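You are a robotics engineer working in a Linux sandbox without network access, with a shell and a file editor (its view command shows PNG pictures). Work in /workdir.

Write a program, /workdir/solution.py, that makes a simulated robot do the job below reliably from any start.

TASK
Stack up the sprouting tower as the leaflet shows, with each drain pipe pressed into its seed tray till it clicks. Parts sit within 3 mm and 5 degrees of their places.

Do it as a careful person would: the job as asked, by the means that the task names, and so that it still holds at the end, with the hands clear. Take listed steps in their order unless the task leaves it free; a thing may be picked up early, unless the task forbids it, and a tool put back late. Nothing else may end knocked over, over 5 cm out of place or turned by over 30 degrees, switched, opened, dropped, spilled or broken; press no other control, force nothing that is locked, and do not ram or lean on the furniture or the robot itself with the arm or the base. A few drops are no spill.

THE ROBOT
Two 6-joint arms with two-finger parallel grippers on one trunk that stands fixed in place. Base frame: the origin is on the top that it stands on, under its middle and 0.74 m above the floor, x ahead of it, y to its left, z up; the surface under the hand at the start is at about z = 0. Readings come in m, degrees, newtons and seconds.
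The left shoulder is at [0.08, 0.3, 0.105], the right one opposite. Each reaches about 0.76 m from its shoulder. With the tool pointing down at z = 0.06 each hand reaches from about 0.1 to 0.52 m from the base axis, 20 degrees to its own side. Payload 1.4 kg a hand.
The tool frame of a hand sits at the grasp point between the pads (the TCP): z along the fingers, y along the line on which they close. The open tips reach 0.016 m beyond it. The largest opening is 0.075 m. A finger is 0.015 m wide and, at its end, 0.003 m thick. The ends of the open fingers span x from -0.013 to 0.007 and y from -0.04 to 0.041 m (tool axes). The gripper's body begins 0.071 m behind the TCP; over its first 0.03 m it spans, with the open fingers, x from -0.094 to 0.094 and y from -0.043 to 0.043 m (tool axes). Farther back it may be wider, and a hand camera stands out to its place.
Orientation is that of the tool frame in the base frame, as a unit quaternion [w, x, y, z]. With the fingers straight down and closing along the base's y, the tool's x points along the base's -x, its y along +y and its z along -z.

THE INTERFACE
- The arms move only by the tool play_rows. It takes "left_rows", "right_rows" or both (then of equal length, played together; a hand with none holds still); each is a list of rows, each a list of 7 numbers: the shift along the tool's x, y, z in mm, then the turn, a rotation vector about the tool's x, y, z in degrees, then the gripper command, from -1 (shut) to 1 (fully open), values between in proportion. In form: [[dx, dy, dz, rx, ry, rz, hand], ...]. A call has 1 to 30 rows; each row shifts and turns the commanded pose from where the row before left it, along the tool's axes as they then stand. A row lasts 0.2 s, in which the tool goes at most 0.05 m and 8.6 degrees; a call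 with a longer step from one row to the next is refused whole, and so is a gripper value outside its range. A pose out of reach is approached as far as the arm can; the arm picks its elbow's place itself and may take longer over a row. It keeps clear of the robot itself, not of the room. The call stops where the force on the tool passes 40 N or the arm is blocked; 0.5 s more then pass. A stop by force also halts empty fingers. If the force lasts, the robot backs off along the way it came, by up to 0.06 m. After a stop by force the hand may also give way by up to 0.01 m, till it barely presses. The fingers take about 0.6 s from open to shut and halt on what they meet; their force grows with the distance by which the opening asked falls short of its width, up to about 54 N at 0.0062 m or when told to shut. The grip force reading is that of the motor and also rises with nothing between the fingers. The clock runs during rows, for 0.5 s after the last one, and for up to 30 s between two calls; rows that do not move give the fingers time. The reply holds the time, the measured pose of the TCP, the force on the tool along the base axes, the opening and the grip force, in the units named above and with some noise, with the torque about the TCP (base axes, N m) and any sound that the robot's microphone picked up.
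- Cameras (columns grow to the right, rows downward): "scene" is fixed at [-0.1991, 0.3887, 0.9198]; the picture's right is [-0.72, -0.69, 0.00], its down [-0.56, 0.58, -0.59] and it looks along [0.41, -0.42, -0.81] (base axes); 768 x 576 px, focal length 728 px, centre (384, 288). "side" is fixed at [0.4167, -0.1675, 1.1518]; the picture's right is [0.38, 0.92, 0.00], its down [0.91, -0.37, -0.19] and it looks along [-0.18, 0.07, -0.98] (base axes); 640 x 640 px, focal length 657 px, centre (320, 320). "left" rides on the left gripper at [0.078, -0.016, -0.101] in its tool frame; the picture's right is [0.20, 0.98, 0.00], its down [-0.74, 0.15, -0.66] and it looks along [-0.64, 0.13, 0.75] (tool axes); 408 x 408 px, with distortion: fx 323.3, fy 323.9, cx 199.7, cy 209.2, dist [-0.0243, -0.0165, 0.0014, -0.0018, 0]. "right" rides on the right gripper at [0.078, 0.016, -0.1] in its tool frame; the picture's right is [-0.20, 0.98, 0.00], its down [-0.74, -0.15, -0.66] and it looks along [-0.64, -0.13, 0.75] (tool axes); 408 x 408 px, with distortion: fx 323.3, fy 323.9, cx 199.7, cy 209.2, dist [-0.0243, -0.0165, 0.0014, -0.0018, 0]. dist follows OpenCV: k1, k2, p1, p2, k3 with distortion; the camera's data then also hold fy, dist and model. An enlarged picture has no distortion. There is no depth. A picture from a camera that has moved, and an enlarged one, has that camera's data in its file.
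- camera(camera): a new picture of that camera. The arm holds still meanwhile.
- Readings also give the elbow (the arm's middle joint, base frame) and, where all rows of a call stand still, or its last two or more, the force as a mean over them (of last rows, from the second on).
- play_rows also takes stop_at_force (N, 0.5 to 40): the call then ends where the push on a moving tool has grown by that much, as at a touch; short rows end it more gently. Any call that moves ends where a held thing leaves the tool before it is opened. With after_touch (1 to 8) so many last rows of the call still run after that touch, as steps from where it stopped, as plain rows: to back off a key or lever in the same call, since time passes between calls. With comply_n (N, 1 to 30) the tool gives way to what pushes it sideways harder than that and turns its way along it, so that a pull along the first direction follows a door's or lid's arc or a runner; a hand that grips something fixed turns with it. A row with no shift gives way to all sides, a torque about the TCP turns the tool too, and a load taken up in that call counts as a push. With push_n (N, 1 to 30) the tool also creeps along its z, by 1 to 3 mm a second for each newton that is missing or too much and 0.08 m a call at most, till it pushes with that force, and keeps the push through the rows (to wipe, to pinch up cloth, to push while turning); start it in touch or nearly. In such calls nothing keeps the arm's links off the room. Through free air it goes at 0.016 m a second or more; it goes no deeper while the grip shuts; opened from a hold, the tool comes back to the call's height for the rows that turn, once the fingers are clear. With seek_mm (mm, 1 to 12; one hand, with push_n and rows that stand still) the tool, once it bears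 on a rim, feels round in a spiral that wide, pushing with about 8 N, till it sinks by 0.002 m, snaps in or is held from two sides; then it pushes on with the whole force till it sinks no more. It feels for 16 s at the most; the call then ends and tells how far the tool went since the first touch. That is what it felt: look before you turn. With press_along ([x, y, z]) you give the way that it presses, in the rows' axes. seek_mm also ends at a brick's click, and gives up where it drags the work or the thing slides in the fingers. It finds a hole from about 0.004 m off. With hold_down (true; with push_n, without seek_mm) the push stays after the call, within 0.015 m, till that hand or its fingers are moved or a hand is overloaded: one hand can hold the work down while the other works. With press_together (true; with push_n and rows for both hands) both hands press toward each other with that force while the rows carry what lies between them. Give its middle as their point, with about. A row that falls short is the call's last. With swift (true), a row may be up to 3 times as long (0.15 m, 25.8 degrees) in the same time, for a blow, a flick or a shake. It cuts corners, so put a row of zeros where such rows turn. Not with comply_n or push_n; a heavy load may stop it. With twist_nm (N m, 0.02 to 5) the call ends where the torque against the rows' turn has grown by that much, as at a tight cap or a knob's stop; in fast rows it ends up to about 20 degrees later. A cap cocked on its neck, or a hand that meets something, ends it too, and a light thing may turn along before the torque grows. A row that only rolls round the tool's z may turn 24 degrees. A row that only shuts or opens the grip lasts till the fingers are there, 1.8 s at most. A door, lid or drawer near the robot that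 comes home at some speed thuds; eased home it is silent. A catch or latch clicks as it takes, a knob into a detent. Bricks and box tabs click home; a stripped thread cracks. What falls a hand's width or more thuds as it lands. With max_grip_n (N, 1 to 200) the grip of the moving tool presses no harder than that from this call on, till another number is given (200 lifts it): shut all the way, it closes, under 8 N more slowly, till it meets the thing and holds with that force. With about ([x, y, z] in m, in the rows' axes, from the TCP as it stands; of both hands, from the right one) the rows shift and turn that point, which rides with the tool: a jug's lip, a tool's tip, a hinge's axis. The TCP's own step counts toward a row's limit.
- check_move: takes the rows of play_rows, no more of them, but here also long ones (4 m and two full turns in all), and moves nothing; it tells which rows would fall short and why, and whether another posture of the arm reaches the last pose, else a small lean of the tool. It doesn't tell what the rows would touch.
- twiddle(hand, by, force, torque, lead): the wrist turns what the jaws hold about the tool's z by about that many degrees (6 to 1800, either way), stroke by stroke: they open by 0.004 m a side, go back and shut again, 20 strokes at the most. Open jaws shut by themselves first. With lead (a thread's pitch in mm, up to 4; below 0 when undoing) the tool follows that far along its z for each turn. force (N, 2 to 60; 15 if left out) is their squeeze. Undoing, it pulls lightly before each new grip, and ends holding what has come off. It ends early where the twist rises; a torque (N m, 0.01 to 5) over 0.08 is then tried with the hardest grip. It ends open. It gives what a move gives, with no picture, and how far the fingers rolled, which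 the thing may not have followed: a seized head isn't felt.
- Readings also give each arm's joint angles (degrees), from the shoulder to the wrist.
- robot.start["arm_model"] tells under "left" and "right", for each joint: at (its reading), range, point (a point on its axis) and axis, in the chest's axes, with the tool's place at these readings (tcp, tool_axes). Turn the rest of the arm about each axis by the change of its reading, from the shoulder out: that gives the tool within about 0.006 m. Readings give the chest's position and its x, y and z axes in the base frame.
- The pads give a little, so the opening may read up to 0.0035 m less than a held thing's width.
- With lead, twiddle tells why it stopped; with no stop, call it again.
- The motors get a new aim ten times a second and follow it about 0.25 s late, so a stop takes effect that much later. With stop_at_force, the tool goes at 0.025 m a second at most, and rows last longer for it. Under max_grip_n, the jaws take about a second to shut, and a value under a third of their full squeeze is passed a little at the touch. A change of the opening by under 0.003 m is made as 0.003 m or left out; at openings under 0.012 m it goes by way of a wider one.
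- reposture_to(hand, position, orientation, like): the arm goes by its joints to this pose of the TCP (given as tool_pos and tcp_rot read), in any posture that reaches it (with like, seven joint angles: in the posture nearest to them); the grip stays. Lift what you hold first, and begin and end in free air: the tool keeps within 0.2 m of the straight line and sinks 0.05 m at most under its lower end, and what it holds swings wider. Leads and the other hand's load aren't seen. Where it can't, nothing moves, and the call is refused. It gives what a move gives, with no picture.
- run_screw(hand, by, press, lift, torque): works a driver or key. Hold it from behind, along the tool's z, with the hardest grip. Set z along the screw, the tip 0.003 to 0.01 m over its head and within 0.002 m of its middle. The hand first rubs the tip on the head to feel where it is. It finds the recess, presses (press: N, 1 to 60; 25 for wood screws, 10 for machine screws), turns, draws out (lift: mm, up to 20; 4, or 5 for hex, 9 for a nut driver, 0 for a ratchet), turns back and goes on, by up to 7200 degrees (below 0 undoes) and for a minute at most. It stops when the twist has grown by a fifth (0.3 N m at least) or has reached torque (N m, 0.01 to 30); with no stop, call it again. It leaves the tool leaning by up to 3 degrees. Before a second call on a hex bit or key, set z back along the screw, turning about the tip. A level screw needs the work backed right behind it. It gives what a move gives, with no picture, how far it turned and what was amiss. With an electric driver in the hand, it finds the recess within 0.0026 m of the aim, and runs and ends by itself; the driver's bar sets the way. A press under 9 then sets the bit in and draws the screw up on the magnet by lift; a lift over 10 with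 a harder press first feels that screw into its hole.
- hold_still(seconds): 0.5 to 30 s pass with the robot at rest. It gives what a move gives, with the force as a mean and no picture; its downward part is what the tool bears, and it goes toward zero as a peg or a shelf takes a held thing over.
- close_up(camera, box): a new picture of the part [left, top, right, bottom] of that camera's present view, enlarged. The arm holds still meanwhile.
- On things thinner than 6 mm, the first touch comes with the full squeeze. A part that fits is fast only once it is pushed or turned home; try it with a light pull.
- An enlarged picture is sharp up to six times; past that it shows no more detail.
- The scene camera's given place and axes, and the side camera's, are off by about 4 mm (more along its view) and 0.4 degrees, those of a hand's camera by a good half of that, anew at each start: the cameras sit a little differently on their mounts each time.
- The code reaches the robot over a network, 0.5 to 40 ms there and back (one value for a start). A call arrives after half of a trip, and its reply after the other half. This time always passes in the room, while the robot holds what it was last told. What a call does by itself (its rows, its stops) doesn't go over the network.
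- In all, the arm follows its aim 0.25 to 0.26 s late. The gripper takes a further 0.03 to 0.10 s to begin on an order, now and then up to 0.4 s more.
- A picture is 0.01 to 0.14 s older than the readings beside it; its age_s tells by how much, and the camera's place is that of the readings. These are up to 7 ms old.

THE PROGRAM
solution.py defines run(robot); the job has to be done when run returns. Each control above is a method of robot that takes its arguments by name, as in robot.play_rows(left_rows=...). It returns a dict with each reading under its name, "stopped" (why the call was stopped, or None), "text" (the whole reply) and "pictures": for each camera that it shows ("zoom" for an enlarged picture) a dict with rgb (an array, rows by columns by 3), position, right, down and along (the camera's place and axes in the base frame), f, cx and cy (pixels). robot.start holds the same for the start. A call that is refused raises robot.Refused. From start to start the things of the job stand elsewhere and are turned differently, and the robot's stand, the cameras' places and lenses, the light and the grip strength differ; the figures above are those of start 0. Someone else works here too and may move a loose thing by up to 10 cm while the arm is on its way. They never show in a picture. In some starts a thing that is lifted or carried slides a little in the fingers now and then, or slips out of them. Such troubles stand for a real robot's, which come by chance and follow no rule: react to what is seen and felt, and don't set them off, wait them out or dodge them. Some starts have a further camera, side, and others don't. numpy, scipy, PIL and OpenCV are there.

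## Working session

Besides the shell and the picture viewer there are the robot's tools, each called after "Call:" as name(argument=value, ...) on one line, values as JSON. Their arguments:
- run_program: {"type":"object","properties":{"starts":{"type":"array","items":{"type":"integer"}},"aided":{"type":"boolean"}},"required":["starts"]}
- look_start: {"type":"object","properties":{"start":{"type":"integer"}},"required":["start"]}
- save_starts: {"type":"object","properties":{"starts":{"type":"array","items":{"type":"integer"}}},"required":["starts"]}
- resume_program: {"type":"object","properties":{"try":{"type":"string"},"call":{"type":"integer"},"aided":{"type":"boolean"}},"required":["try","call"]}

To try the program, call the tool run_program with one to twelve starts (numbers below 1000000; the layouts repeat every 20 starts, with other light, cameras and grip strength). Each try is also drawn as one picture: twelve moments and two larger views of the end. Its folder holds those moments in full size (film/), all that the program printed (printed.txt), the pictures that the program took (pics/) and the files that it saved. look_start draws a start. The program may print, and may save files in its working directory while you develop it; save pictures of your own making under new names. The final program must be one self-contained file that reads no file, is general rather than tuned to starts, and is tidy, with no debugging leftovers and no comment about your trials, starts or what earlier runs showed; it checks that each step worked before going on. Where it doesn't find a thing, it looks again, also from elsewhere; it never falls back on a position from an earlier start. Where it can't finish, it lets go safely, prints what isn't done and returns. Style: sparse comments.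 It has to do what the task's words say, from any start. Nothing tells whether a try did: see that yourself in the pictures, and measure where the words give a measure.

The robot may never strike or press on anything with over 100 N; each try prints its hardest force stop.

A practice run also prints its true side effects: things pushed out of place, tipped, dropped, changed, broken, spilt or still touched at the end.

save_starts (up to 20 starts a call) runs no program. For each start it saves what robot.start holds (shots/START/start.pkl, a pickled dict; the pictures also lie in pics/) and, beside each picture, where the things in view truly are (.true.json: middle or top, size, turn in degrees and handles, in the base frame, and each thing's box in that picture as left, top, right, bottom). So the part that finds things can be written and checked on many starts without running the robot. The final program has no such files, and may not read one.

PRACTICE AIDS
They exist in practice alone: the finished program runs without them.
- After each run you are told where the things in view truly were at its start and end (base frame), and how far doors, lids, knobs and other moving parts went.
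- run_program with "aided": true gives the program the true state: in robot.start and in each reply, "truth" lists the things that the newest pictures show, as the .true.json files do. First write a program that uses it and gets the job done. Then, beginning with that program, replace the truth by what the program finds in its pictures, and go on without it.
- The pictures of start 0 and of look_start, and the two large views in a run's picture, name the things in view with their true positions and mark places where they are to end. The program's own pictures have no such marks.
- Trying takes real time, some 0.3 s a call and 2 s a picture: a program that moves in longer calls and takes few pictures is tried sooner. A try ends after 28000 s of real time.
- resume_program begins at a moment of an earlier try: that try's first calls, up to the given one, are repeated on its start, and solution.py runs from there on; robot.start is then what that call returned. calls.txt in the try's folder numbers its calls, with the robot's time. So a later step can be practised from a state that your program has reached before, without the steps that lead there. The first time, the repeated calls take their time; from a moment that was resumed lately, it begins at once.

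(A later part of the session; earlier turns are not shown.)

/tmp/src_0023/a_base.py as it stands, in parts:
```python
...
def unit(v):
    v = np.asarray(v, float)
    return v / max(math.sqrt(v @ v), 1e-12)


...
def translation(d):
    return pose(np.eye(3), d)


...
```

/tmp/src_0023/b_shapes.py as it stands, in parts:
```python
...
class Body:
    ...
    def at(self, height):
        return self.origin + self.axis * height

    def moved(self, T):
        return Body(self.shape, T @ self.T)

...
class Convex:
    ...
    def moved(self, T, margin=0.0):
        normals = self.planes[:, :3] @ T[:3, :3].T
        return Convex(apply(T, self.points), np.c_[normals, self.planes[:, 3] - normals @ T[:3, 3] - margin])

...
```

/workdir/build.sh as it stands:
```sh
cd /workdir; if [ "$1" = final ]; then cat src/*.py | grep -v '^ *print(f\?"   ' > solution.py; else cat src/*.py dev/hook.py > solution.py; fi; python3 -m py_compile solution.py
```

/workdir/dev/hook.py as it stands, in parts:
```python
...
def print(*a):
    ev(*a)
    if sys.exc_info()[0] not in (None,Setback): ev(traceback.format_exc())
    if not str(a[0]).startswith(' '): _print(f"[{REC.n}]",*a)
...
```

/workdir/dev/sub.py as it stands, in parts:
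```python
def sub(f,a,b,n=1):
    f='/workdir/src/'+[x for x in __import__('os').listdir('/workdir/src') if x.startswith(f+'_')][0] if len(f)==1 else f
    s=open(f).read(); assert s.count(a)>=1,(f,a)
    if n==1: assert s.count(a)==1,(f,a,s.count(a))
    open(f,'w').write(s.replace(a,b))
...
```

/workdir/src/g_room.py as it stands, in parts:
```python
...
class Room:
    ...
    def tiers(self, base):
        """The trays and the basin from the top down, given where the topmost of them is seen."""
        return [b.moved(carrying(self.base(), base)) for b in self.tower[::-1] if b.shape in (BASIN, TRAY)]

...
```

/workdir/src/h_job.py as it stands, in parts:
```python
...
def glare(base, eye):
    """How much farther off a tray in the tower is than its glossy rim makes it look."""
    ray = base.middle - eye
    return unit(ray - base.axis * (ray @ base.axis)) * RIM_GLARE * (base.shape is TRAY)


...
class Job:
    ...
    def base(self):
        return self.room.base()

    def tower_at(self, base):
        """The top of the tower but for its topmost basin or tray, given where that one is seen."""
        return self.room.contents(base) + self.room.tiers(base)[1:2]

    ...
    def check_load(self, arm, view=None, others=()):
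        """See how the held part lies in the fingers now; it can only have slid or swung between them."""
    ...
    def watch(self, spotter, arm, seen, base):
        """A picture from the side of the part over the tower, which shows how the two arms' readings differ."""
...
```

```bash
cd /workdir && cat dev/sub.py && cat > /tmp/p1.py <<'EOF'
import sys
sys.path.insert(0,'/workdir/dev')
from sub import sub, cut
sub('h', '''    def check_load(self, arm, view=None, others=()):''', '''    def check_load(self, arm, view=None, others=(), good=0.6):''')
sub('h', '''        if seen.score < 0.6:
            wider =''', '''        if seen.score < good:
            wider =''')
sub('h', '''        body = self.check_load(arm, views[-1], [base] + self.tower_at(base))''', '''        body = self.check_load(arm, views[-1], [base] + self.tower_at(base), 0.6 if first else HALF_HIDDEN)''')
sub('h', '''            if stacked and sunk:
                self.check_load(arm)
            elif stacked:
                seen, view = self.watch(spotter, arm, self.check_load(arm).moved(self.between_arms), watched)
''', '''            if stacked and sunk:
                self.check_load(arm, good=HALF_HIDDEN)
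            elif stacked:
                seen, view = self.watch(spotter, arm, self.check_load(arm, good=HALF_HIDDEN).moved(self.between_arms), watched)
''')
sub('h', '''RIM_GLARE = 0.0007
''', '''RIM_GLARE = 0.0007
HALF_HIDDEN = 0.48  # a fair score for a part that is on its way into its seat
''')
sub('h', '''        inward = 0.7 * (tiers[-1].middle - base.at((tiers[-1].middle - base.origin) @ base.axis) - glare(base, view.eye))
        print("   stack", round(support), np.round(inward / 0.7 * 1e3, 1))
        return base, base.moved(translation(glare(base, view.eye) + unit(inward) * min(np.linalg.norm(inward), 0.0008)))
''', '''        inward = tiers[-1].middle - base.at((tiers[-1].middle - base.origin) @ base.axis) - glare(base, view.eye)
        print("   stack", round(support), np.round(inward * 1e3, 1))
        depth = unit(ray - base.axis * (ray @ base.axis))
        inward -= 0.3 * depth * (inward @ depth)  # along the line of sight it is less sure
        return base, base.moved(translation(glare(base, view.eye) + unit(inward) * min(np.linalg.norm(inward), 0.0013)))
''')
EOF
python3 /tmp/p1.py && sh build.sh && grep -n "def unit" -A4 src/a_base.py; cat dev/fin.py; cat dev/hook.py
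```

```text
def sub(f,a,b,n=1):
    f='/workdir/src/'+[x for x in __import__('os').listdir('/workdir/src') if x.startswith(f+'_')][0] if len(f)==1 else f
    s=open(f).read(); assert s.count(a)>=1,(f,a)
    if n==1: assert s.count(a)==1,(f,a,s.count(a))
    open(f,'w').write(s.replace(a,b))
def cut(f,a,b,new):
    import os
    f='/workdir/src/'+[x for x in os.listdir('/workdir/src') if x.startswith(f+'_')][0]
    s=open(f).read();i=s.index(a);j=s.index(b,i) if b else len(s);open(f,'w').write(s[:i]+new+s[j:])
15:def unit(v):
16-    v = np.asarray(v, float)
17-    return v / max(math.sqrt(v @ v), 1e-12)
18-
19-
import sys,re,glob,numpy as np,collections
st=collections.defaultdict(list)
for d in sorted(sum((glob.glob(f'/workdir/runs/{a}*') for a in sys.argv[1:]),[])):
    last={}
    for l in open(d+'/events.txt'):
        if 'TRUE' in l:
            for m in re.finditer(r'(\w+)\((-?\d+),(-?\d+),(\d+)/(\d+)',l):
                z=int(m[4]);seat={'tray':62,'pipe':59,'mesh':59,'bell':64,'lid':174}.get(m[1])
                if seat and (z-seat)%40==0 and abs(int(m[2]))<9 and abs(int(m[3]))<9: last[m[1],z]=(int(m[2]),int(m[3]))
    print(d[-11:],' '.join(f'{k[0][0]}{k[1]}{v}'.replace(' ','') for k,v in last.items() if np.hypot(*v)>2.1))
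    for k,v in last.items(): st[k].append(v)
for k in sorted(st): v=np.array(st[k]);print(k,len(v),v.mean(0).round(1),v.std(0).round(1),np.hypot(*v.T).max().round(1))


# ======== development hooks
import pickle, time, os, io, sys, traceback
np.set_printoptions(precision=3,suppress=True,linewidth=170)
LOG=[]; EVENTS=open('events.txt','w') if __name__!='__main__' else sys.stdout
_print=print
def ev(*a):
    _print(f"[{REC.n} {REC.t:.0f}s]",*a,file=EVENTS,flush=True)
def print(*a):
    ev(*a)
    if sys.exc_info()[0] not in (None,Setback): ev(traceback.format_exc())
    if not str(a[0]).startswith(' '): _print(f"[{REC.n}]",*a)
KNOWN=[]
def watch_truth(truth):
    out=[]
    for t in truth:
        c=np.array(t.get('centre',[9,9,9]));same=[k for k in KNOWN if k[0]==t['name']]
        k=min(same,key=lambda k:np.linalg.norm(k[1]-c),default=None)
        if k is not None and np.linalg.norm(k[1]-c)<1e-5 and k[2]==t.get('tilt'): continue
        if k is not None and np.linalg.norm(k[1]-c)<0.004: KNOWN[:]=[x for x in KNOWN if x is not k]
        KNOWN.append((t['name'],c,t.get('tilt')))
        b=[k[1] for k in KNOWN if 'basin' in k[0]]
        if b and np.linalg.norm((c-b[-1])[:2])<0.012 and 'basin' not in t['name']: out.append(f"{t['name'].split()[-1]}({(c-b[-1])[0]*1e3:.0f},{(c-b[-1])[1]*1e3:.0f},{c[2]*1e3:.0f}/{t['tilt']})")
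        elif REC.n>3 and c[2]<0.045: out.append(f"{t['name'].split()[-1]}@{c}/{t.get('tilt')}")
    if out: ev('    TRUE',*out)
class Rec:
    def __init__(s,robot): s._r=robot; s.start=robot.start; s.Refused=robot.Refused; s.n=0; s.t=0
    def __getattr__(s,name):
        f=getattr(s._r,name)
        def call(**k):
            s.n+=1
            r=f(**k); s.t=r.get('time_s',s.t)
            if s.n==1: ev('keys',list(r))
            if r.get('truth'): watch_truth(r['truth'])
            if name!='close_up':
                LOG.append(dict(n=s.n,call=name,args=k,r={a:b for a,b in r.items() if a!='pictures'}))
                for l in r['text'].split('\n'):
                    if 'sound' in l.lower() or 'hear' in l.lower(): ev('SOUND',l)
                if r.get('stopped'): ev('STOP',r['stopped'])
            return r
        return call
def overlay(view,b,others,plain):
    im=np.ascontiguousarray(view.rgb[:,:,::-1]).astype(np.uint8)
    e=Edges(b,[view],others,3,300,plain)
    if e.n:
        like=(e.strength*np.exp(-0.5*(e.at/0.8)**2)).max(1)
        for u,l in zip(e.uv,like): cv2.circle(im,(int(u[0]*16-8),int(u[1]*16-8)),14,(255,0,255) if l<0.3 else (255,255,0),-1,cv2.LINE_AA,4)
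    cv2.putText(im,f"{view.n} {b.shape.name} {b.score:.2f} n{b.seen}",(4,14),0,0.5,(0,255,255),1)
    return im
_fit=fit; _vinit=View.__init__; PENDING={}
def vinit(s,*a,**k): _vinit(s,*a,**k); s.n=REC.n
View.__init__=vinit
def flush():
    for (n,name),(v,b,o,p) in PENDING.items(): cv2.imwrite(f'fit/{n:04d}_{name}.jpg',overlay(v,b,o,p))
    PENDING.clear()
VIEWS={};FITS=[]
def fit(guess,views,shift,tilt,others=(),plain=False,count=260):
    b=_fit(guess,views,shift,tilt,others,plain,count)
    if PENDING and all(k[0]<views[0].n for k in PENDING): flush()
    if callable(others): others=others(b)
    f=sys._getframe(1);chain=[]
    while f and len(chain)<9: chain.append(f.f_code.co_name);f=f.f_back
    caller=[c for c in chain if c not in ('track','<genexpr>','<listcomp>','within','refind','likeliest')][0]
    if caller not in ('forget_moved','register'):
        many=caller=='identify' or 'refind' in chain or '<genexpr>' in chain
        for v in views:
            key=(v.n,b.shape.name)
            if key not in PENDING or not many or b.support>PENDING[key][1].support: PENDING[key]=(v,b,list(others),plain)
        if caller!='identify' and 'refind' not in chain:
            for v in views: VIEWS[v.n]=(v.T,v.hiders)
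            FITS.append(dict(n=[v.n for v in views],caller=caller,guess=guess,shift=shift,tilt=tilt,others=list(others),plain=plain,out=b))
            ev(f"     fit {caller} {b.shape.name} {b.score:.2f} n{b.seen} d{b.doubt*1e3:.2f} moved {np.round((b.middle-guess.middle)*1e3,1)} {angle(b.axis,guess.axis):.1f}")
    return b
_refind=refind
def refind(body,view,others=(),bulk=None):
    b=_refind(body,view,others,bulk);VIEWS[view.n]=(view.T,view.hiders)
    FITS.append(dict(n=[view.n],caller='refind',guess=body,others=list(others(b) if callable(others) else others),bulk=bulk and bulk.name,out=b))
    ev(f"     fit refind {b.shape.name} {b.score:.2f} n{b.seen} moved {np.round((b.middle-body.middle)*1e3,1)} {angle(b.axis,body.axis):.1f}")
    return b
_fit_stack=fit_stack
def fit_stack(bodies,views,others):
    B,sup=_fit_stack(bodies,views,others)
    for v in views: VIEWS[v.n]=(v.T,v.hiders)
    for b in B:
        b=Body(b.shape,b.T);b.score=sup/200
        FITS.append(dict(n=[v.n for v in views],caller='stack',guess=bodies[0],others=others(B[0])+[x for x in B if x.T is not b.T],out=b))
    return B,sup
def brief(x):
    if isinstance(x,Body): return f"{x.shape.name}@{np.round(x.middle,3)}/{angle(x.axis,UP):.0f},{bearing(x.axis):.0f}"
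    if isinstance(x,Shape): return x.name
    if isinstance(x,Arm): return x.side
    if isinstance(x,Camera): return x.name
    if isinstance(x,Hold): return f"hold{HOLDS[x.body.shape].index(x)}"
    if isinstance(x,(list,tuple)): return '('+' '.join(brief(v) for v in x[:16])+')'
    if isinstance(x,np.ndarray): return str(np.round(x[:3,3],3) if x.shape==(4,4) else np.round(x,3))
    return str(x)[:20]
def traced(cls,name,args=2):
    f=getattr(cls,name)
    def g(s,*a,**k):
        t=time.process_time(); ev('>',name,*[brief(x) for x in a[:args]]); r=f(s,*a,**k)
        if r is not None or time.process_time()-t>3: ev('<',name,brief(r),f'cpu {time.process_time()-t:.1f}')
        return r
    setattr(cls,name,g)
for _n in ('calibrate','survey','choose','sight','close_in','meeting','hand_over','place','back_off','travel','post','set_down','fetch','resting_place','examine','search_tower','vantage'):
    if hasattr(Job,_n): traced(Job,_n)
SHAPES={s.name:s for s in (BASIN,TRAY,PIPE,MESH,BELL,LID,SOCKET,HUB,*STACKS)}
class P(pickle.Pickler):
    def persistent_id(s,o):
        if isinstance(o,Rec): return ('robot',)
        if isinstance(o,Shape): return ('shape',o.name)
        if isinstance(o,Hold): return ('hold',o.body.shape.name,HOLDS[o.body.shape].index(o))
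        if isinstance(o,type) and o.__name__ in ('Job','Room','Arm','Camera','Body','Convex','Link'): return ('class',o.__name__)
class U(pickle.Unpickler):
    def persistent_load(s,p):
        return REC if p[0]=='robot' else SHAPES[p[1]] if p[0]=='shape' else globals()[p[1]] if p[0]=='class' else HOLDS[SHAPES[p[1]]][p[2]]
def checkpoint(name):
    f=getattr(Job,name)
    def g(job,*a):
        if name=='add': ev('MAP',brief(job.room.loose),'TOWER',brief(job.room.tower[:1]),len(job.room.tower),'offsets',job.left.offset,job.right.offset)
        for c in job.cameras+[x.camera for x in job.arms]: c.lens['rgb']=np.zeros(c.lens['rgb'].shape[:2]+(0,),np.uint8)
        P(open(f'state/{REC.n}.pkl','wb')).dump(job); ev('CHECKPOINT',name,REC.n); return f(job,*a)
    setattr(Job,name,g)
for _n in ('add','hand_over','place'): checkpoint(_n)
_run=run; _Job=Job
def run(robot):
    global REC,Job
    REC=Rec(robot); os.makedirs('fit',exist_ok=True); os.makedirs('state',exist_ok=True)
    if robot.start.get('time_s',0)>0:
        src,n=open('/workdir/resume.txt').read().split(); REC.n=int(n)
        job=U(open(f'/workdir/runs/{src}/state/{n}.pkl','rb')).load(); job.rests=getattr(job,'rests',None) or {a:[q] for a,q in job.rest.items()}; job.prepare=lambda:None; del STEPS[:len(job.room.tower)-1]
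        class Job(_Job):
            def __new__(c,robot): return job
        _Job.prepare=lambda s:True; del job.prepare
    try: _run(REC)
    finally:
        flush(); P(open('fits.pkl','wb')).dump((VIEWS,FITS)); pickle.dump(LOG,open('log.pkl','wb')); _print('cpu',round(time.process_time()))
```

Call:
run_program(starts=[122,126,132,133,135,136,137,138,139,130,131,121], aided=true)

```text
start 122: the program ran to its end; ended at 1260 s after 998 calls; force stops 0; side effects: none; picture: runs/026_start122/film.png
truly, at the start (base frame, m): sprouter basin middle [0.267, -0.064, 0.023], turned -176.0 degrees; seed tray middle [0.263, 0.244, 0.032], turned 30.0 degrees; seed mesh middle [0.376, -0.213, 0.017], turned -13.0 degrees; siphon bell middle [0.21, 0.137, 0.022], turned -90.0 degrees; seed tray middle [0.447, 0.256, 0.031], turned 71.0 degrees; seed mesh middle [0.376, -0.434, 0.017], turned -139.0 degrees; siphon bell middle [0.21, 0.093, 0.022], turned -90.0 degrees; seed tray middle [0.387, 0.093, 0.032], turned -90.0 degrees; seed mesh middle [0.181, -0.39, 0.017], turned 104.0 degrees; siphon bell middle [0.21, 0.049, 0.022], turned -90.0 degrees; sprouter lid middle [0.234, -0.246, 0.024], turned -91.0 degrees; drain pipe middle [0.27, 0.137, 0.022], turned -90.0 degrees; drain pipe middle [0.276, 0.072, 0.015], turned 136.0 degrees; drain pipe middle [0.256, 0.015, 0.007], turned -94.0 degrees; sprouting tower mesh board middle [0.306, -0.319, 0.004], turned -91.0 degrees; sprouting tower tray board middle [0.315, 0.165, 0.009], turned -90.0 degrees
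truly, at the end (base frame, m): sprouter basin middle [0.267, -0.064, 0.023], turned -176.0 degrees; seed tray middle [0.266, -0.064, 0.062], turned 13.0 degrees; seed mesh middle [0.267, -0.065, 0.059], turned 26.0 degrees; siphon bell middle [0.21, 0.137, 0.022], turned -90.0 degrees; seed tray middle [0.266, -0.064, 0.142], turned 9.0 degrees; seed mesh middle [0.267, -0.063, 0.099], turned -69.0 degrees; siphon bell middle [0.267, -0.063, 0.104], turned -108.0 degrees; seed tray middle [0.267, -0.063, 0.102], turned -108.0 degrees; seed mesh middle [0.181, -0.39, 0.017], turned 104.0 degrees; siphon bell middle [0.267, -0.065, 0.064], turned -100.0 degrees; sprouter lid middle [0.234, -0.246, 0.024], turned -91.0 degrees; drain pipe middle [0.267, -0.063, 0.099], turned -98.0 degrees; drain pipe middle [0.266, -0.064, 0.059], turned 91.0 degrees; drain pipe middle [0.256, 0.015, 0.007], turned -94.0 degrees; melon jam jar middle [0.047, 0.665, 0.022], turned -81.0 degrees; plum jam jar middle [0.129, 0.665, 0.022], turned -90.0 degrees
[76] Setback: the pipe is not where it was
[761] Setback: no way to get at a pipe
[776] Setback: no way to get at a pipe
[794] Setback: no way to get at a pipe
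[810] Setback: no way to get at a pipe
[827] Setback: no way to get at a pipe
[840] Setback: no way to get at a pipe
[850] Setback: no way to get at a pipe
[874] Setback: no way to get at a pipe
[888] Setback: no way to get at a pipe
[902] Setback: no way to get at a pipe
[920] Setback: no way to get at a pipe
[931] Setback: no way to get at a pipe
[948] Setback: no way to get at a pipe
[966] Setback: no way to get at a pipe
[984] Setback: no way to get at a pipe
[996] Setback: no way to get at a pipe
[996] Not done: pipe, mesh, bell, lid
cpu 125

start 126: the program ran to its end; ended at 924 s after 894 calls; force stops 0; side effects: none; picture: runs/026_start126/film.png
truly, at the start (base frame, m): sprouter basin middle [0.295, -0.127, 0.023], turned -82.0 degrees; seed tray middle [0.299, 0.228, 0.032], turned -111.0 degrees; seed mesh middle [0.437, -0.303, 0.017], turned -90.0 degrees; siphon bell middle [0.239, 0.092, 0.022], turned -157.0 degrees; seed tray middle [0.496, 0.225, 0.029], turned 162.0 degrees; seed mesh middle [0.477, -0.459, 0.017], turned 145.0 degrees; siphon bell middle [0.26, 0.043, 0.022], turned -90.0 degrees; seed tray middle [0.437, 0.043, 0.032], turned -90.0 degrees; seed mesh middle [0.278, -0.513, 0.017], turned -47.0 degrees; siphon bell middle [0.26, -0.001, 0.022], turned -90.0 degrees; sprouter lid middle [0.283, -0.344, 0.024], turned -106.0 degrees; drain pipe middle [0.32, 0.087, 0.022], turned -90.0 degrees; drain pipe middle [0.32, 0.043, 0.022], turned -90.0 degrees; drain pipe middle [0.351, -0.009, 0.015], turned -32.0 degrees; sprouting tower mesh board middle [0.365, -0.375, 0.004], turned -90.0 degrees; sprouting tower tray board middle [0.365, 0.115, 0.009], turned -90.0 degrees
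truly, at the end (base frame, m): sprouter basin middle [0.295, -0.127, 0.023], turned -82.0 degrees; seed tray middle [0.295, -0.127, 0.062], turned -133.0 degrees; seed mesh middle [0.295, -0.128, 0.059], turned -60.0 degrees; siphon bell middle [0.296, -0.126, 0.144], turned 173.0 degrees; seed tray middle [0.296, -0.126, 0.142], turned 41.0 degrees; seed mesh middle [0.295, -0.126, 0.139], turned -156.0 degrees; siphon bell middle [0.294, -0.127, 0.104], turned -110.0 degrees; seed tray middle [0.295, -0.127, 0.102], turned -121.0 degrees; seed mesh middle [0.295, -0.128, 0.099], turned 43.0 degrees; siphon bell middle [0.295, -0.127, 0.064], turned -110.0 degrees; sprouter lid middle [0.295, -0.127, 0.174], turned -56.0 degrees; drain pipe middle [0.295, -0.127, 0.099], turned -129.0 degrees; drain pipe middle [0.295, -0.127, 0.059], turned -128.0 degrees; drain pipe middle [0.296, -0.126, 0.139], turned -133.0 degrees; sprouting tower mesh board middle [0.365, -0.375, 0.004], turned -90.0 degrees
cpu 64

start 132: the program ran to its end; ended at 989 s after 966 calls; force stops 0; side effects: none; picture: runs/026_start132/film.png
truly, at the start (base frame, m): sprouter basin middle [0.301, -0.141, 0.023], turned -82.0 degrees; seed tray middle [0.236, 0.216, 0.03], turned -38.0 degrees; seed mesh middle [0.402, -0.302, 0.017], turned 152.0 degrees; siphon bell middle [0.242, 0.084, 0.022], turned -95.0 degrees; seed tray middle [0.479, 0.179, 0.031], turned -166.0 degrees; seed mesh middle [0.461, -0.5, 0.017], turned -66.0 degrees; siphon bell middle [0.238, 0.04, 0.022], turned -95.0 degrees; seed tray middle [0.414, 0.023, 0.032], turned -95.0 degrees; seed mesh middle [0.258, -0.52, 0.016], turned -157.0 degrees; siphon bell middle [0.234,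 -0.004, 0.022], turned -95.0 degrees; sprouter lid middle [0.251, -0.371, 0.024], turned 98.0 degrees; drain pipe middle [0.28, 0.058, 0.015], turned -139.0 degrees; drain pipe middle [0.374, 0.131, 0.015], turned -15.0 degrees; drain pipe middle [0.293, -0.009, 0.022], turned -95.0 degrees; sprouting tower mesh board middle [0.365, -0.375, 0.004], turned -90.0 degrees; sprouting tower tray board middle [0.349, 0.102, 0.009], turned -95.0 degrees
truly, at the end (base frame, m): sprouter basin middle [0.3, -0.141, 0.023], turned -81.0 degrees; seed tray middle [0.3, -0.14, 0.062], turned -86.0 degrees; seed mesh middle [0.299, -0.139, 0.059], turned -157.0 degrees; siphon bell middle [0.301, -0.139, 0.144], turned -115.0 degrees; seed tray middle [0.301, -0.139, 0.142], turned 112.0 degrees; seed mesh middle [0.301, -0.139, 0.139], turned -5.0 degrees; siphon bell middle [0.3, -0.139, 0.104], turned -115.0 degrees; seed tray middle [0.301, -0.14, 0.102], turned -114.0 degrees; seed mesh middle [0.301, -0.14, 0.099], turned -67.0 degrees; siphon bell middle [0.3, -0.139, 0.064], turned -115.0 degrees; sprouter lid middle [0.301, -0.139, 0.174], turned 168.0 degrees; drain pipe middle [0.301, -0.139, 0.139], turned 51.0 degrees; drain pipe middle [0.301, -0.14, 0.099], turned -11.0 degrees; drain pipe middle [0.3, -0.14, 0.059], turned -146.0 degrees; berry jam jar middle [0.179, 0.535, 0.022], turned -81.0 degrees; sprouting tower mesh board middle [0.365, -0.375, 0.004], turned -90.0 degrees
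[164] Setback: the mesh is not where it was
cpu 67

start 133: the program ran to its end; ended at 963 s after 935 calls; force stops 0; side effects: none; picture: runs/026_start133/film.png
truly, at the start (base frame, m): sprouter basin middle [0.349, -0.117, 0.023], turned -99.0 degrees; seed tray middle [0.305, 0.21, 0.032], turned 128.0 degrees; seed mesh middle [0.437, -0.303, 0.017], turned -90.0 degrees; siphon bell middle [0.258, 0.079, 0.022], turned -90.0 degrees; seed tray middle [0.473, 0.21, 0.031], turned 164.0 degrees; seed mesh middle [0.446, -0.499, 0.017], turned -22.0 degrees; siphon bell middle [0.249, 0.039, 0.022], turned -179.0 degrees; seed tray middle [0.436, 0.036, 0.032], turned -90.0 degrees; seed mesh middle [0.266, -0.503, 0.017], turned -135.0 degrees; siphon bell middle [0.259, -0.009, 0.022], turned -90.0 degrees; sprouter lid middle [0.259, -0.294, 0.024], turned 44.0 degrees; drain pipe middle [0.318, 0.079, 0.022], turned -90.0 degrees; drain pipe middle [0.354, 0.044, 0.015], turned -65.0 degrees; drain pipe middle [0.319, -0.009, 0.022], turned -90.0 degrees; sprouting tower mesh board middle [0.365, -0.375, 0.004], turned -90.0 degrees; sprouting tower tray board middle [0.363, 0.108, 0.009], turned -90.0 degrees
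truly, at the end (base frame, m): sprouter basin middle [0.349, -0.117, 0.023], turned -99.0 degrees; seed tray middle [0.349, -0.118, 0.062], turned 88.0 degrees; seed mesh middle [0.349, -0.117, 0.099], turned -60.0 degrees; siphon bell middle [0.348, -0.117, 0.144], turned -120.0 degrees; seed tray middle [0.348, -0.117, 0.142], turned 45.0 degrees; seed mesh middle [0.348, -0.116, 0.139], turned 28.0 degrees; siphon bell middle [0.349, -0.117, 0.104], turned 150.0 degrees; seed tray middle [0.349, -0.117, 0.102], turned -88.0 degrees; seed mesh middle [0.348, -0.118, 0.059], turned -65.0 degrees; siphon bell middle [0.349, -0.118, 0.064], turned -119.0 degrees; sprouter lid middle [0.349, -0.117, 0.174], turned 94.0 degrees; drain pipe middle [0.349, -0.117, 0.099], turned -133.0 degrees; drain pipe middle [0.348, -0.117, 0.139], turned 39.0 degrees; drain pipe middle [0.349, -0.118, 0.059], turned -139.0 degrees; lemon curd jar middle [0.015, 0.535, 0.022], turned -90.0 degrees; sprouting tower mesh board middle [0.365, -0.375, 0.004], turned -90.0 degrees
cpu 60

start 135: the program ran to its end; ended at 3676 s after 2186 calls; force stops 0; side effects: none; picture: runs/026_start135/film.png
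truly, at the start (base frame, m): sprouter basin middle [0.359, -0.114, 0.023], turned -86.0 degrees; seed tray middle [0.245, 0.228, 0.03], turned -174.0 degrees; seed mesh middle [0.437, -0.303, 0.017], turned -90.0 degrees; siphon bell middle [0.286, 0.135, 0.022], turned -173.0 degrees; seed tray middle [0.444, 0.254, 0.032], turned -105.0 degrees; seed mesh middle [0.509, -0.457, 0.016], turned 77.0 degrees; siphon bell middle [0.212, 0.041, 0.013], turned -90.0 degrees; seed tray middle [0.437, 0.043, 0.032], turned -90.0 degrees; seed mesh middle [0.234, -0.473, 0.017], turned 90.0 degrees; siphon bell middle [0.214, -0.001, 0.013], turned -90.0 degrees; sprouter lid middle [0.259, -0.276, 0.024], turned 60.0 degrees; drain pipe middle [0.345, 0.075, 0.015], turned -26.0 degrees; drain pipe middle [0.448, 0.124, 0.015], turned -51.0 degrees; drain pipe middle [0.397, 0.157, 0.015], turned 74.0 degrees; sprouting tower mesh board middle [0.365, -0.375, 0.004], turned -90.0 degrees; sprouting tower tray board middle [0.365, 0.115, 0.009], turned -90.0 degrees
truly, at the end (base frame, m): sprouter basin middle [0.359, -0.114, 0.023], turned -86.0 degrees; seed tray middle [0.358, -0.115, 0.062], turned 136.0 degrees; seed mesh middle [0.36, -0.114, 0.099], turned -60.0 degrees; siphon bell middle [0.358, -0.115, 0.064], turned 157.0 degrees; seed tray middle [0.444, 0.254, 0.032], turned -105.0 degrees; seed mesh middle [0.509, -0.457, 0.016], turned 77.0 degrees; siphon bell middle [0.36, -0.114, 0.104], turned -137.0 degrees; seed tray middle [0.36, -0.114, 0.102], turned -99.0 degrees; seed mesh middle [0.358, -0.116, 0.059], turned 169.0 degrees; siphon bell middle [0.209, -0.12, 0.013], turned 2.0 degrees; sprouter lid middle [0.259, -0.276, 0.024], turned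 60.0 degrees; drain pipe middle [0.345, 0.075, 0.015], turned -26.0 degrees; drain pipe middle [0.36, -0.114, 0.099], turned 47.0 degrees; drain pipe middle [0.358, -0.115, 0.059], turned 72.0 degrees; sprouting tower mesh board middle [0.365, -0.375, 0.004], turned -90.0 degrees
[629] Setback: the bell lies otherwise than thought
[957] Setback: no way to get at a tray
[1045] Setback: no way to get at a tray
[1133] Setback: no way to get at a tray
[1221] Setback: no way to get at a tray
[1309] Setback: no way to get at a tray
[1396] Setback: no way to get at a tray
[1484] Setback: no way to get at a tray
[1572] Setback: no way to get at a tray
[1660] Setback: no way to get at a tray
[1748] Setback: no way to get at a tray
[1835] Setback: no way to get at a tray
[1924] Setback: no way to get at a tray
[2011] Setback: no way to get at a tray
[2098] Setback: no way to get at a tray
[2186] Setback: no way to get at a tray
[2186] Not done: tray, pipe, mesh, bell, lid
cpu 166

start 136: the program ran to its end; ended at 886 s after 932 calls; force stops 0; side effects: none; picture: runs/026_start136/film.png
truly, at the start (base frame, m): sprouter basin middle [0.321, -0.112, 0.023], turned 171.0 degrees; seed tray middle [0.266, 0.2, 0.032], turned 167.0 degrees; seed mesh middle [0.416, -0.297, 0.017], turned -95.0 degrees; siphon bell middle [0.26, 0.087, 0.022], turned -90.0 degrees; seed tray middle [0.442, 0.218, 0.032], turned -91.0 degrees; seed mesh middle [0.467, -0.478, 0.016], turned -83.0 degrees; siphon bell middle [0.236, 0.045, 0.022], turned 2.0 degrees; seed tray middle [0.437, 0.043, 0.032], turned -90.0 degrees; seed mesh middle [0.239, -0.479, 0.017], turned 2.0 degrees; siphon bell middle [0.28, -0.013, 0.022], turned -169.0 degrees; sprouter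 lid middle [0.272, -0.284, 0.024], turned -95.0 degrees; drain pipe middle [0.32, 0.087, 0.022], turned -90.0 degrees; drain pipe middle [0.32, 0.043, 0.022], turned -90.0 degrees; drain pipe middle [0.284, 0.035, 0.016], turned -127.0 degrees; sprouting tower mesh board middle [0.338, -0.362, 0.004], turned -95.0 degrees; sprouting tower tray board middle [0.365, 0.115, 0.009], turned -90.0 degrees
truly, at the end (base frame, m): sprouter basin middle [0.321, -0.112, 0.023], turned 171.0 degrees; seed tray middle [0.322, -0.111, 0.062], turned 146.0 degrees; seed mesh middle [0.323, -0.11, 0.099], turned -56.0 degrees; siphon bell middle [0.324, -0.109, 0.144], turned -110.0 degrees; seed tray middle [0.323, -0.11, 0.102], turned -94.0 degrees; seed mesh middle [0.323, -0.109, 0.139], turned -28.0 degrees; siphon bell middle [0.322, -0.111, 0.104], turned -17.0 degrees; seed tray middle [0.324, -0.11, 0.142], turned -89.0 degrees; seed mesh middle [0.322, -0.111, 0.059], turned 81.0 degrees; siphon bell middle [0.322, -0.112, 0.064], turned 150.0 degrees; sprouter lid middle [0.323, -0.11, 0.174], turned -45.0 degrees; drain pipe middle [0.324, -0.11, 0.139], turned -128.0 degrees; drain pipe middle [0.322, -0.111, 0.059], turned -93.0 degrees; drain pipe middle [0.323, -0.11, 0.099], turned 82.0 degrees; pepper relish jar middle [0.097, 0.535, 0.022], turned -99.0 degrees; label feeder middle [0.326, 0.54, 0.038], turned -90.0 degrees
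cpu 62

start 137: the program ran to its end; ended at 1015 s after 970 calls; force stops 0; side effects: none; picture: runs/026_start137/film.png
truly, at the start (base frame, m): sprouter basin middle [0.242, -0.172, 0.023], turned 127.0 degrees; seed tray middle [0.231, 0.178, 0.029], turned -56.0 degrees; seed mesh middle [0.437, -0.353, 0.017], turned -90.0 degrees; siphon bell middle [0.275, 0.038, 0.022], turned 69.0 degrees; seed tray middle [0.437, 0.137, 0.032], turned -90.0 degrees; seed mesh middle [0.482, -0.564, 0.017], turned -133.0 degrees; siphon bell middle [0.204, 0.048, 0.013], turned -98.0 degrees; seed tray middle [0.437, -0.007, 0.032], turned -90.0 degrees; seed mesh middle [0.293, -0.497, 0.017], turned -90.0 degrees; siphon bell middle [0.272, -0.045, 0.022], turned -122.0 degrees; sprouter lid middle [0.233, -0.341, 0.024], turned -1.0 degrees; drain pipe middle [0.32, 0.037, 0.022], turned -90.0 degrees; drain pipe middle [0.323, 0.014, 0.015], turned -115.0 degrees; drain pipe middle [0.354, -0.062, 0.015], turned -85.0 degrees; sprouting tower mesh board middle [0.365, -0.425, 0.004], turned -90.0 degrees; label feeder middle [0.326, 0.49, 0.038], turned -90.0 degrees
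truly, at the end (base frame, m): sprouter basin middle [0.242, -0.172, 0.023], turned 127.0 degrees; seed tray middle [0.242, -0.17, 0.102], turned -127.0 degrees; seed mesh middle [0.242, -0.17, 0.099], turned -50.0 degrees; siphon bell middle [0.242, -0.17, 0.104], turned 40.0 degrees; seed tray middle [0.243, -0.172, 0.062], turned -108.0 degrees; seed mesh middle [0.241, -0.171, 0.139], turned -64.0 degrees; siphon bell middle [0.242, -0.171, 0.144], turned 10.0 degrees; seed tray middle [0.241, -0.171, 0.142], turned -100.0 degrees; seed mesh middle [0.243, -0.171, 0.059], turned -20.0 degrees; siphon bell middle [0.243, -0.172, 0.064], turned -142.0 degrees; sprouter lid middle [0.241, -0.173, 0.174], turned 79.0 degrees; drain pipe middle [0.243, -0.172, 0.059], turned -142.0 degrees; drain pipe middle [0.241, -0.171, 0.139], turned 107.0 degrees; drain pipe middle [0.242, -0.17, 0.099], turned 8.0 degrees; address label middle [0.3, 0.49, 0.075], turned -90.0 degrees; pepper relish jar middle [0.097, 0.485, 0.022], turned -99.0 degrees
[639] Setback: the pipe lies otherwise than thought
cpu 65

start 138: the program ran to its end; ended at 1056 s after 1004 calls; force stops 0; side effects: none; picture: runs/026_start138/film.png
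truly, at the start (base frame, m): sprouter basin middle [0.304, -0.073, 0.023], turned 132.0 degrees; seed tray middle [0.264, 0.302, 0.03], turned 147.0 degrees; seed mesh middle [0.437, -0.253, 0.017], turned -90.0 degrees; siphon bell middle [0.27, 0.188, 0.022], turned -142.0 degrees; seed tray middle [0.466, 0.31, 0.029], turned -146.0 degrees; seed mesh middle [0.449, -0.418, 0.017], turned -133.0 degrees; siphon bell middle [0.233, 0.099, 0.022], turned -90.0 degrees; seed tray middle [0.437, 0.093, 0.032], turned -90.0 degrees; seed mesh middle [0.256, -0.41, 0.017], turned 35.0 degrees; siphon bell middle [0.26, 0.049, 0.022], turned -90.0 degrees; sprouter lid middle [0.293, -0.253, 0.024], turned -90.0 degrees; drain pipe middle [0.326, 0.116, 0.016], turned -136.0 degrees; drain pipe middle [0.32, 0.093, 0.022], turned -90.0 degrees; drain pipe middle [0.32, 0.049, 0.022], turned -90.0 degrees; sprouting tower mesh board middle [0.365, -0.325, 0.004], turned -90.0 degrees; sprouting tower tray board middle [0.365, 0.165, 0.009], turned -90.0 degrees
truly, at the end (base frame, m): sprouter basin middle [0.304, -0.073, 0.023], turned 132.0 degrees; seed tray middle [0.303, -0.074, 0.142], turned 36.0 degrees; seed mesh middle [0.303, -0.073, 0.099], turned -60.0 degrees; siphon bell middle [0.303, -0.074, 0.144], turned -173.0 degrees; seed tray middle [0.303, -0.073, 0.102], turned 112.0 degrees; seed mesh middle [0.303, -0.075, 0.139], turned -73.0 degrees; siphon bell middle [0.303, -0.074, 0.104], turned -109.0 degrees; seed tray middle [0.304, -0.073, 0.062], turned -101.0 degrees; siphon bell middle [0.303, -0.074, 0.064], turned -110.0 degrees; sprouter lid middle [0.304, -0.073, 0.174], turned -60.0 degrees; drain pipe middle [0.303, -0.074, 0.139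], turned 37.0 degrees; drain pipe middle [0.303, -0.073, 0.099], turned -93.0 degrees; drain pipe middle [0.304, -0.073, 0.059], turned -109.0 degrees; address label middle [0.3, 0.59, 0.075], turned -90.0 degrees; label feeder middle [0.326, 0.59, 0.038], turned -90.0 degrees; sprouting tower mesh board middle [0.365, -0.325, 0.004], turned -90.0 degrees
[66] Setback: the pipe can't be seen in the fingers
[368] Setback: the tray lies otherwise than thought
cpu 80

start 139: the program ran to its end; ended at 1096 s after 1031 calls; force stops 0; side effects: none; picture: runs/026_start139/film.png
truly, at the start (base frame, m): sprouter basin middle [0.304, -0.128, 0.023], turned -80.0 degrees; seed tray middle [0.277, 0.262, 0.03], turned 179.0 degrees; seed mesh middle [0.418, -0.282, 0.017], turned -100.0 degrees; siphon bell middle [0.276, 0.122, 0.022], turned 67.0 degrees; seed tray middle [0.486, 0.252, 0.029], turned 72.0 degrees; seed mesh middle [0.475, -0.52, 0.016], turned -47.0 degrees; siphon bell middle [0.26, 0.043, 0.022], turned -90.0 degrees; seed tray middle [0.437, 0.043, 0.032], turned -90.0 degrees; seed mesh middle [0.251, -0.459, 0.017], turned 27.0 degrees; siphon bell middle [0.26, -0.001, 0.022], turned -90.0 degrees; sprouter lid middle [0.222, -0.293, 0.023], turned -171.0 degrees; drain pipe middle [0.345, 0.127, 0.015], turned 96.0 degrees; drain pipe middle [0.357, 0.08, 0.015], turned -4.0 degrees; drain pipe middle [0.306, -0.013, 0.015], turned -147.0 degrees; sprouting tower mesh board middle [0.365, -0.375, 0.004], turned -90.0 degrees; sprouting tower tray board middle [0.365, 0.115, 0.009], turned -90.0 degrees
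truly, at the end (base frame, m): sprouter basin middle [0.304, -0.128, 0.023], turned -80.0 degrees; seed tray middle [0.304, -0.128, 0.102], turned 138.0 degrees; seed mesh middle [0.305, -0.127, 0.059], turned -61.0 degrees; siphon bell middle [0.305, -0.128, 0.144], turned 47.0 degrees; seed tray middle [0.305, -0.129, 0.142], turned -27.0 degrees; seed mesh middle [0.305, -0.128, 0.139], turned 20.0 degrees; siphon bell middle [0.304, -0.128, 0.104], turned -110.0 degrees; seed tray middle [0.305, -0.128, 0.062], turned -70.0 degrees; seed mesh middle [0.304, -0.127, 0.099], turned 106.0 degrees; siphon bell middle [0.305, -0.128, 0.064], turned -99.0 degrees; sprouter lid middle [0.304, -0.128, 0.174], turned -112.0 degrees; drain pipe middle [0.304, -0.128, 0.099], turned 90.0 degrees; drain pipe middle [0.305, -0.129, 0.139], turned 123.0 degrees; drain pipe middle [0.305, -0.128, 0.059], turned 140.0 degrees; pepper relish jar middle [0.097, 0.535, 0.022], turned -99.0 degrees; berry jam jar middle [0.179, 0.535, 0.022], turned -81.0 degrees
cpu 68

start 130: the program ran to its end; ended at 1076 s after 1037 calls; force stops 0; side effects: none; picture: runs/026_start130/film.png
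truly, at the start (base frame, m): sprouter basin middle [0.321, -0.118, 0.023], turned 58.0 degrees; seed tray middle [0.232, 0.251, 0.029], turned -159.0 degrees; seed mesh middle [0.437, -0.303, 0.017], turned -90.0 degrees; siphon bell middle [0.276, 0.11, 0.022], turned -133.0 degrees; seed tray middle [0.492, 0.23, 0.029], turned 133.0 degrees; seed mesh middle [0.488, -0.491, 0.017], turned 162.0 degrees; siphon bell middle [0.26, 0.043, 0.022], turned -90.0 degrees; seed tray middle [0.437, 0.043, 0.032], turned -90.0 degrees; seed mesh middle [0.283, -0.504, 0.017], turned 38.0 degrees; siphon bell middle [0.26, -0.001, 0.022], turned -90.0 degrees; sprouter lid middle [0.245, -0.335, 0.024], turned 60.0 degrees; drain pipe middle [0.295, 0.058, 0.015], turned -121.0 degrees; drain pipe middle [0.339, 0.045, 0.015], turned -38.0 degrees; drain pipe middle [0.219, 0.156, 0.012], turned 172.0 degrees; sprouting tower mesh board middle [0.365, -0.375, 0.004], turned -90.0 degrees; sprouting tower tray board middle [0.365, 0.115, 0.009], turned -90.0 degrees
truly, at the end (base frame, m): sprouter basin middle [0.325, -0.116, 0.023], turned 58.0 degrees; seed tray middle [0.327, -0.115, 0.062], turned 163.0 degrees; seed mesh middle [0.325, -0.116, 0.099], turned -50.0 degrees; siphon bell middle [0.326, -0.117, 0.144], turned -155.0 degrees; seed tray middle [0.326, -0.116, 0.142], turned 54.0 degrees; seed mesh middle [0.326, -0.116, 0.139], turned -128.0 degrees; siphon bell middle [0.326, -0.116, 0.104], turned -112.0 degrees; seed tray middle [0.327, -0.116, 0.102], turned -121.0 degrees; seed mesh middle [0.326, -0.115, 0.059], turned 108.0 degrees; siphon bell middle [0.326, -0.116, 0.064], turned -99.0 degrees; sprouter lid middle [0.326, -0.116, 0.174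], turned 130.0 degrees; drain pipe middle [0.327, -0.116, 0.099], turned 51.0 degrees; drain pipe middle [0.326, -0.116, 0.139], turned 122.0 degrees; drain pipe middle [0.327, -0.115, 0.059], turned -90.0 degrees; address label middle [0.3, 0.54, 0.075], turned -90.0 degrees; sprouting tower mesh board middle [0.365, -0.375, 0.004], turned -90.0 degrees
[237] Setback: the tower is not where it was
[644] Setback: the pipe lies otherwise than thought
[917] Setback: the tower is not where it was
[922] Setback: the tower is not where it was
cpu 72

start 131: the program ran to its end; ended at 1070 s after 992 calls; force stops 0; side effects: none; picture: runs/026_start131/film.png
truly, at the start (base frame, m): sprouter basin middle [0.318, -0.169, 0.023], turned 111.0 degrees; seed tray middle [0.247, 0.199, 0.032], turned 9.0 degrees; seed mesh middle [0.384, -0.346, 0.017], turned -92.0 degrees; siphon bell middle [0.23, 0.055, 0.022], turned -81.0 degrees; seed tray middle [0.387, 0.137, 0.032], turned -90.0 degrees; seed mesh middle [0.385, -0.539, 0.017], turned -51.0 degrees; siphon bell middle [0.269, 0.103, 0.022], turned -64.0 degrees; seed tray middle [0.387, -0.007, 0.032], turned -90.0 degrees; seed mesh middle [0.236, -0.485, 0.017], turned -92.0 degrees; siphon bell middle [0.22, -0.027, 0.022], turned -96.0 degrees; sprouter lid middle [0.24, -0.341, 0.024], turned -92.0 degrees; drain pipe middle [0.294, 0.059, 0.016], turned 129.0 degrees; drain pipe middle [0.17, -0.029, 0.007], turned 152.0 degrees; drain pipe middle [0.288, -0.059, 0.016], turned -142.0 degrees; sprouting tower mesh board middle [0.31, -0.415, 0.004], turned -92.0 degrees; sprouting tower leaflet middle [0.573, -0.178, 0.133], turned -90.0 degrees
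truly, at the end (base frame, m): sprouter basin middle [0.318, -0.169, 0.023], turned 111.0 degrees; seed tray middle [0.318, -0.167, 0.142], turned -36.0 degrees; seed mesh middle [0.319, -0.168, 0.059], turned -51.0 degrees; siphon bell middle [0.319, -0.169, 0.104], turned -106.0 degrees; seed tray middle [0.318, -0.168, 0.062], turned -119.0 degrees; seed mesh middle [0.318, -0.167, 0.139], turned 19.0 degrees; siphon bell middle [0.318, -0.167, 0.144], turned -94.0 degrees; seed tray middle [0.318, -0.168, 0.102], turned -101.0 degrees; seed mesh middle [0.319, -0.169, 0.099], turned -9.0 degrees; siphon bell middle [0.319, -0.168, 0.064], turned -130.0 degrees; sprouter lid middle [0.318, -0.168, 0.174], turned -22.0 degrees; drain pipe middle [0.318, -0.168, 0.099], turned 123.0 degrees; drain pipe middle [0.318, -0.167, 0.139], turned 78.0 degrees; drain pipe middle [0.318, -0.168, 0.059], turned -86.0 degrees; pepper relish jar middle [0.047, 0.485, 0.022], turned -99.0 degrees; melon jam jar middle [0.047, 0.565, 0.022], turned -81.0 degrees
[355] Setback: the right arm stopped: stopped in row 9 (right hand): the held thing left the tool; the commanded pose is now the measured one
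cpu 76

start 121: the program ran to its end; ended at 1025 s after 952 calls; force stops 0; side effects: none; picture: runs/026_start121/film.png
truly, at the start (base frame, m): sprouter basin middle [0.286, -0.124, 0.023], turned -90.0 degrees; seed tray middle [0.248, 0.21, 0.031], turned -18.0 degrees; seed mesh middle [0.411, -0.3, 0.017], turned -90.0 degrees; siphon bell middle [0.281, 0.089, 0.022], turned -176.0 degrees; seed tray middle [0.496, 0.255, 0.029], turned -10.0 degrees; seed mesh middle [0.39, -0.453, 0.017], turned -174.0 degrees; siphon bell middle [0.202, 0.085, 0.013], turned 79.0 degrees; seed tray middle [0.437, 0.043, 0.032], turned -90.0 degrees; seed mesh middle [0.224, -0.516, 0.016], turned 57.0 degrees; siphon bell middle [0.272, -0.009, 0.022], turned 148.0 degrees; sprouter lid middle [0.223, -0.294, 0.024], turned -54.0 degrees; drain pipe middle [0.35, 0.031, 0.015], turned 156.0 degrees; drain pipe middle [0.287, 0.052, 0.015], turned 149.0 degrees; drain pipe middle [0.32, -0.001, 0.022], turned -90.0 degrees; sprouting tower mesh board middle [0.339, -0.372, 0.004], turned -90.0 degrees; sprouting tower tray board middle [0.365, 0.115, 0.009], turned -90.0 degrees
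truly, at the end (base frame, m): sprouter basin middle [0.286, -0.124, 0.023], turned -90.0 degrees; seed tray middle [0.286, -0.124, 0.062], turned -60.0 degrees; seed mesh middle [0.286, -0.124, 0.059], turned -50.0 degrees; siphon bell middle [0.286, -0.124, 0.104], turned 160.0 degrees; seed tray middle [0.286, -0.124, 0.142], turned -47.0 degrees; seed mesh middle [0.287, -0.123, 0.099], turned -114.0 degrees; siphon bell middle [0.286, -0.124, 0.144], turned 139.0 degrees; seed tray middle [0.286, -0.124, 0.102], turned -110.0 degrees; seed mesh middle [0.286, -0.123, 0.139], turned 156.0 degrees; siphon bell middle [0.286, -0.125, 0.064], turned 178.0 degrees; sprouter lid middle [0.286, -0.123, 0.174], turned 16.0 degrees; drain pipe middle [0.286, -0.124, 0.139], turned 90.0 degrees; drain pipe middle [0.286, -0.124, 0.099], turned 155.0 degrees; drain pipe middle [0.286, -0.124, 0.059], turned -82.0 degrees; pepper relish jar middle [0.097, 0.535, 0.022], turned -99.0 degrees; berry jam jar middle [0.179, 0.535, 0.022], turned -81.0 degrees
cpu 64
```

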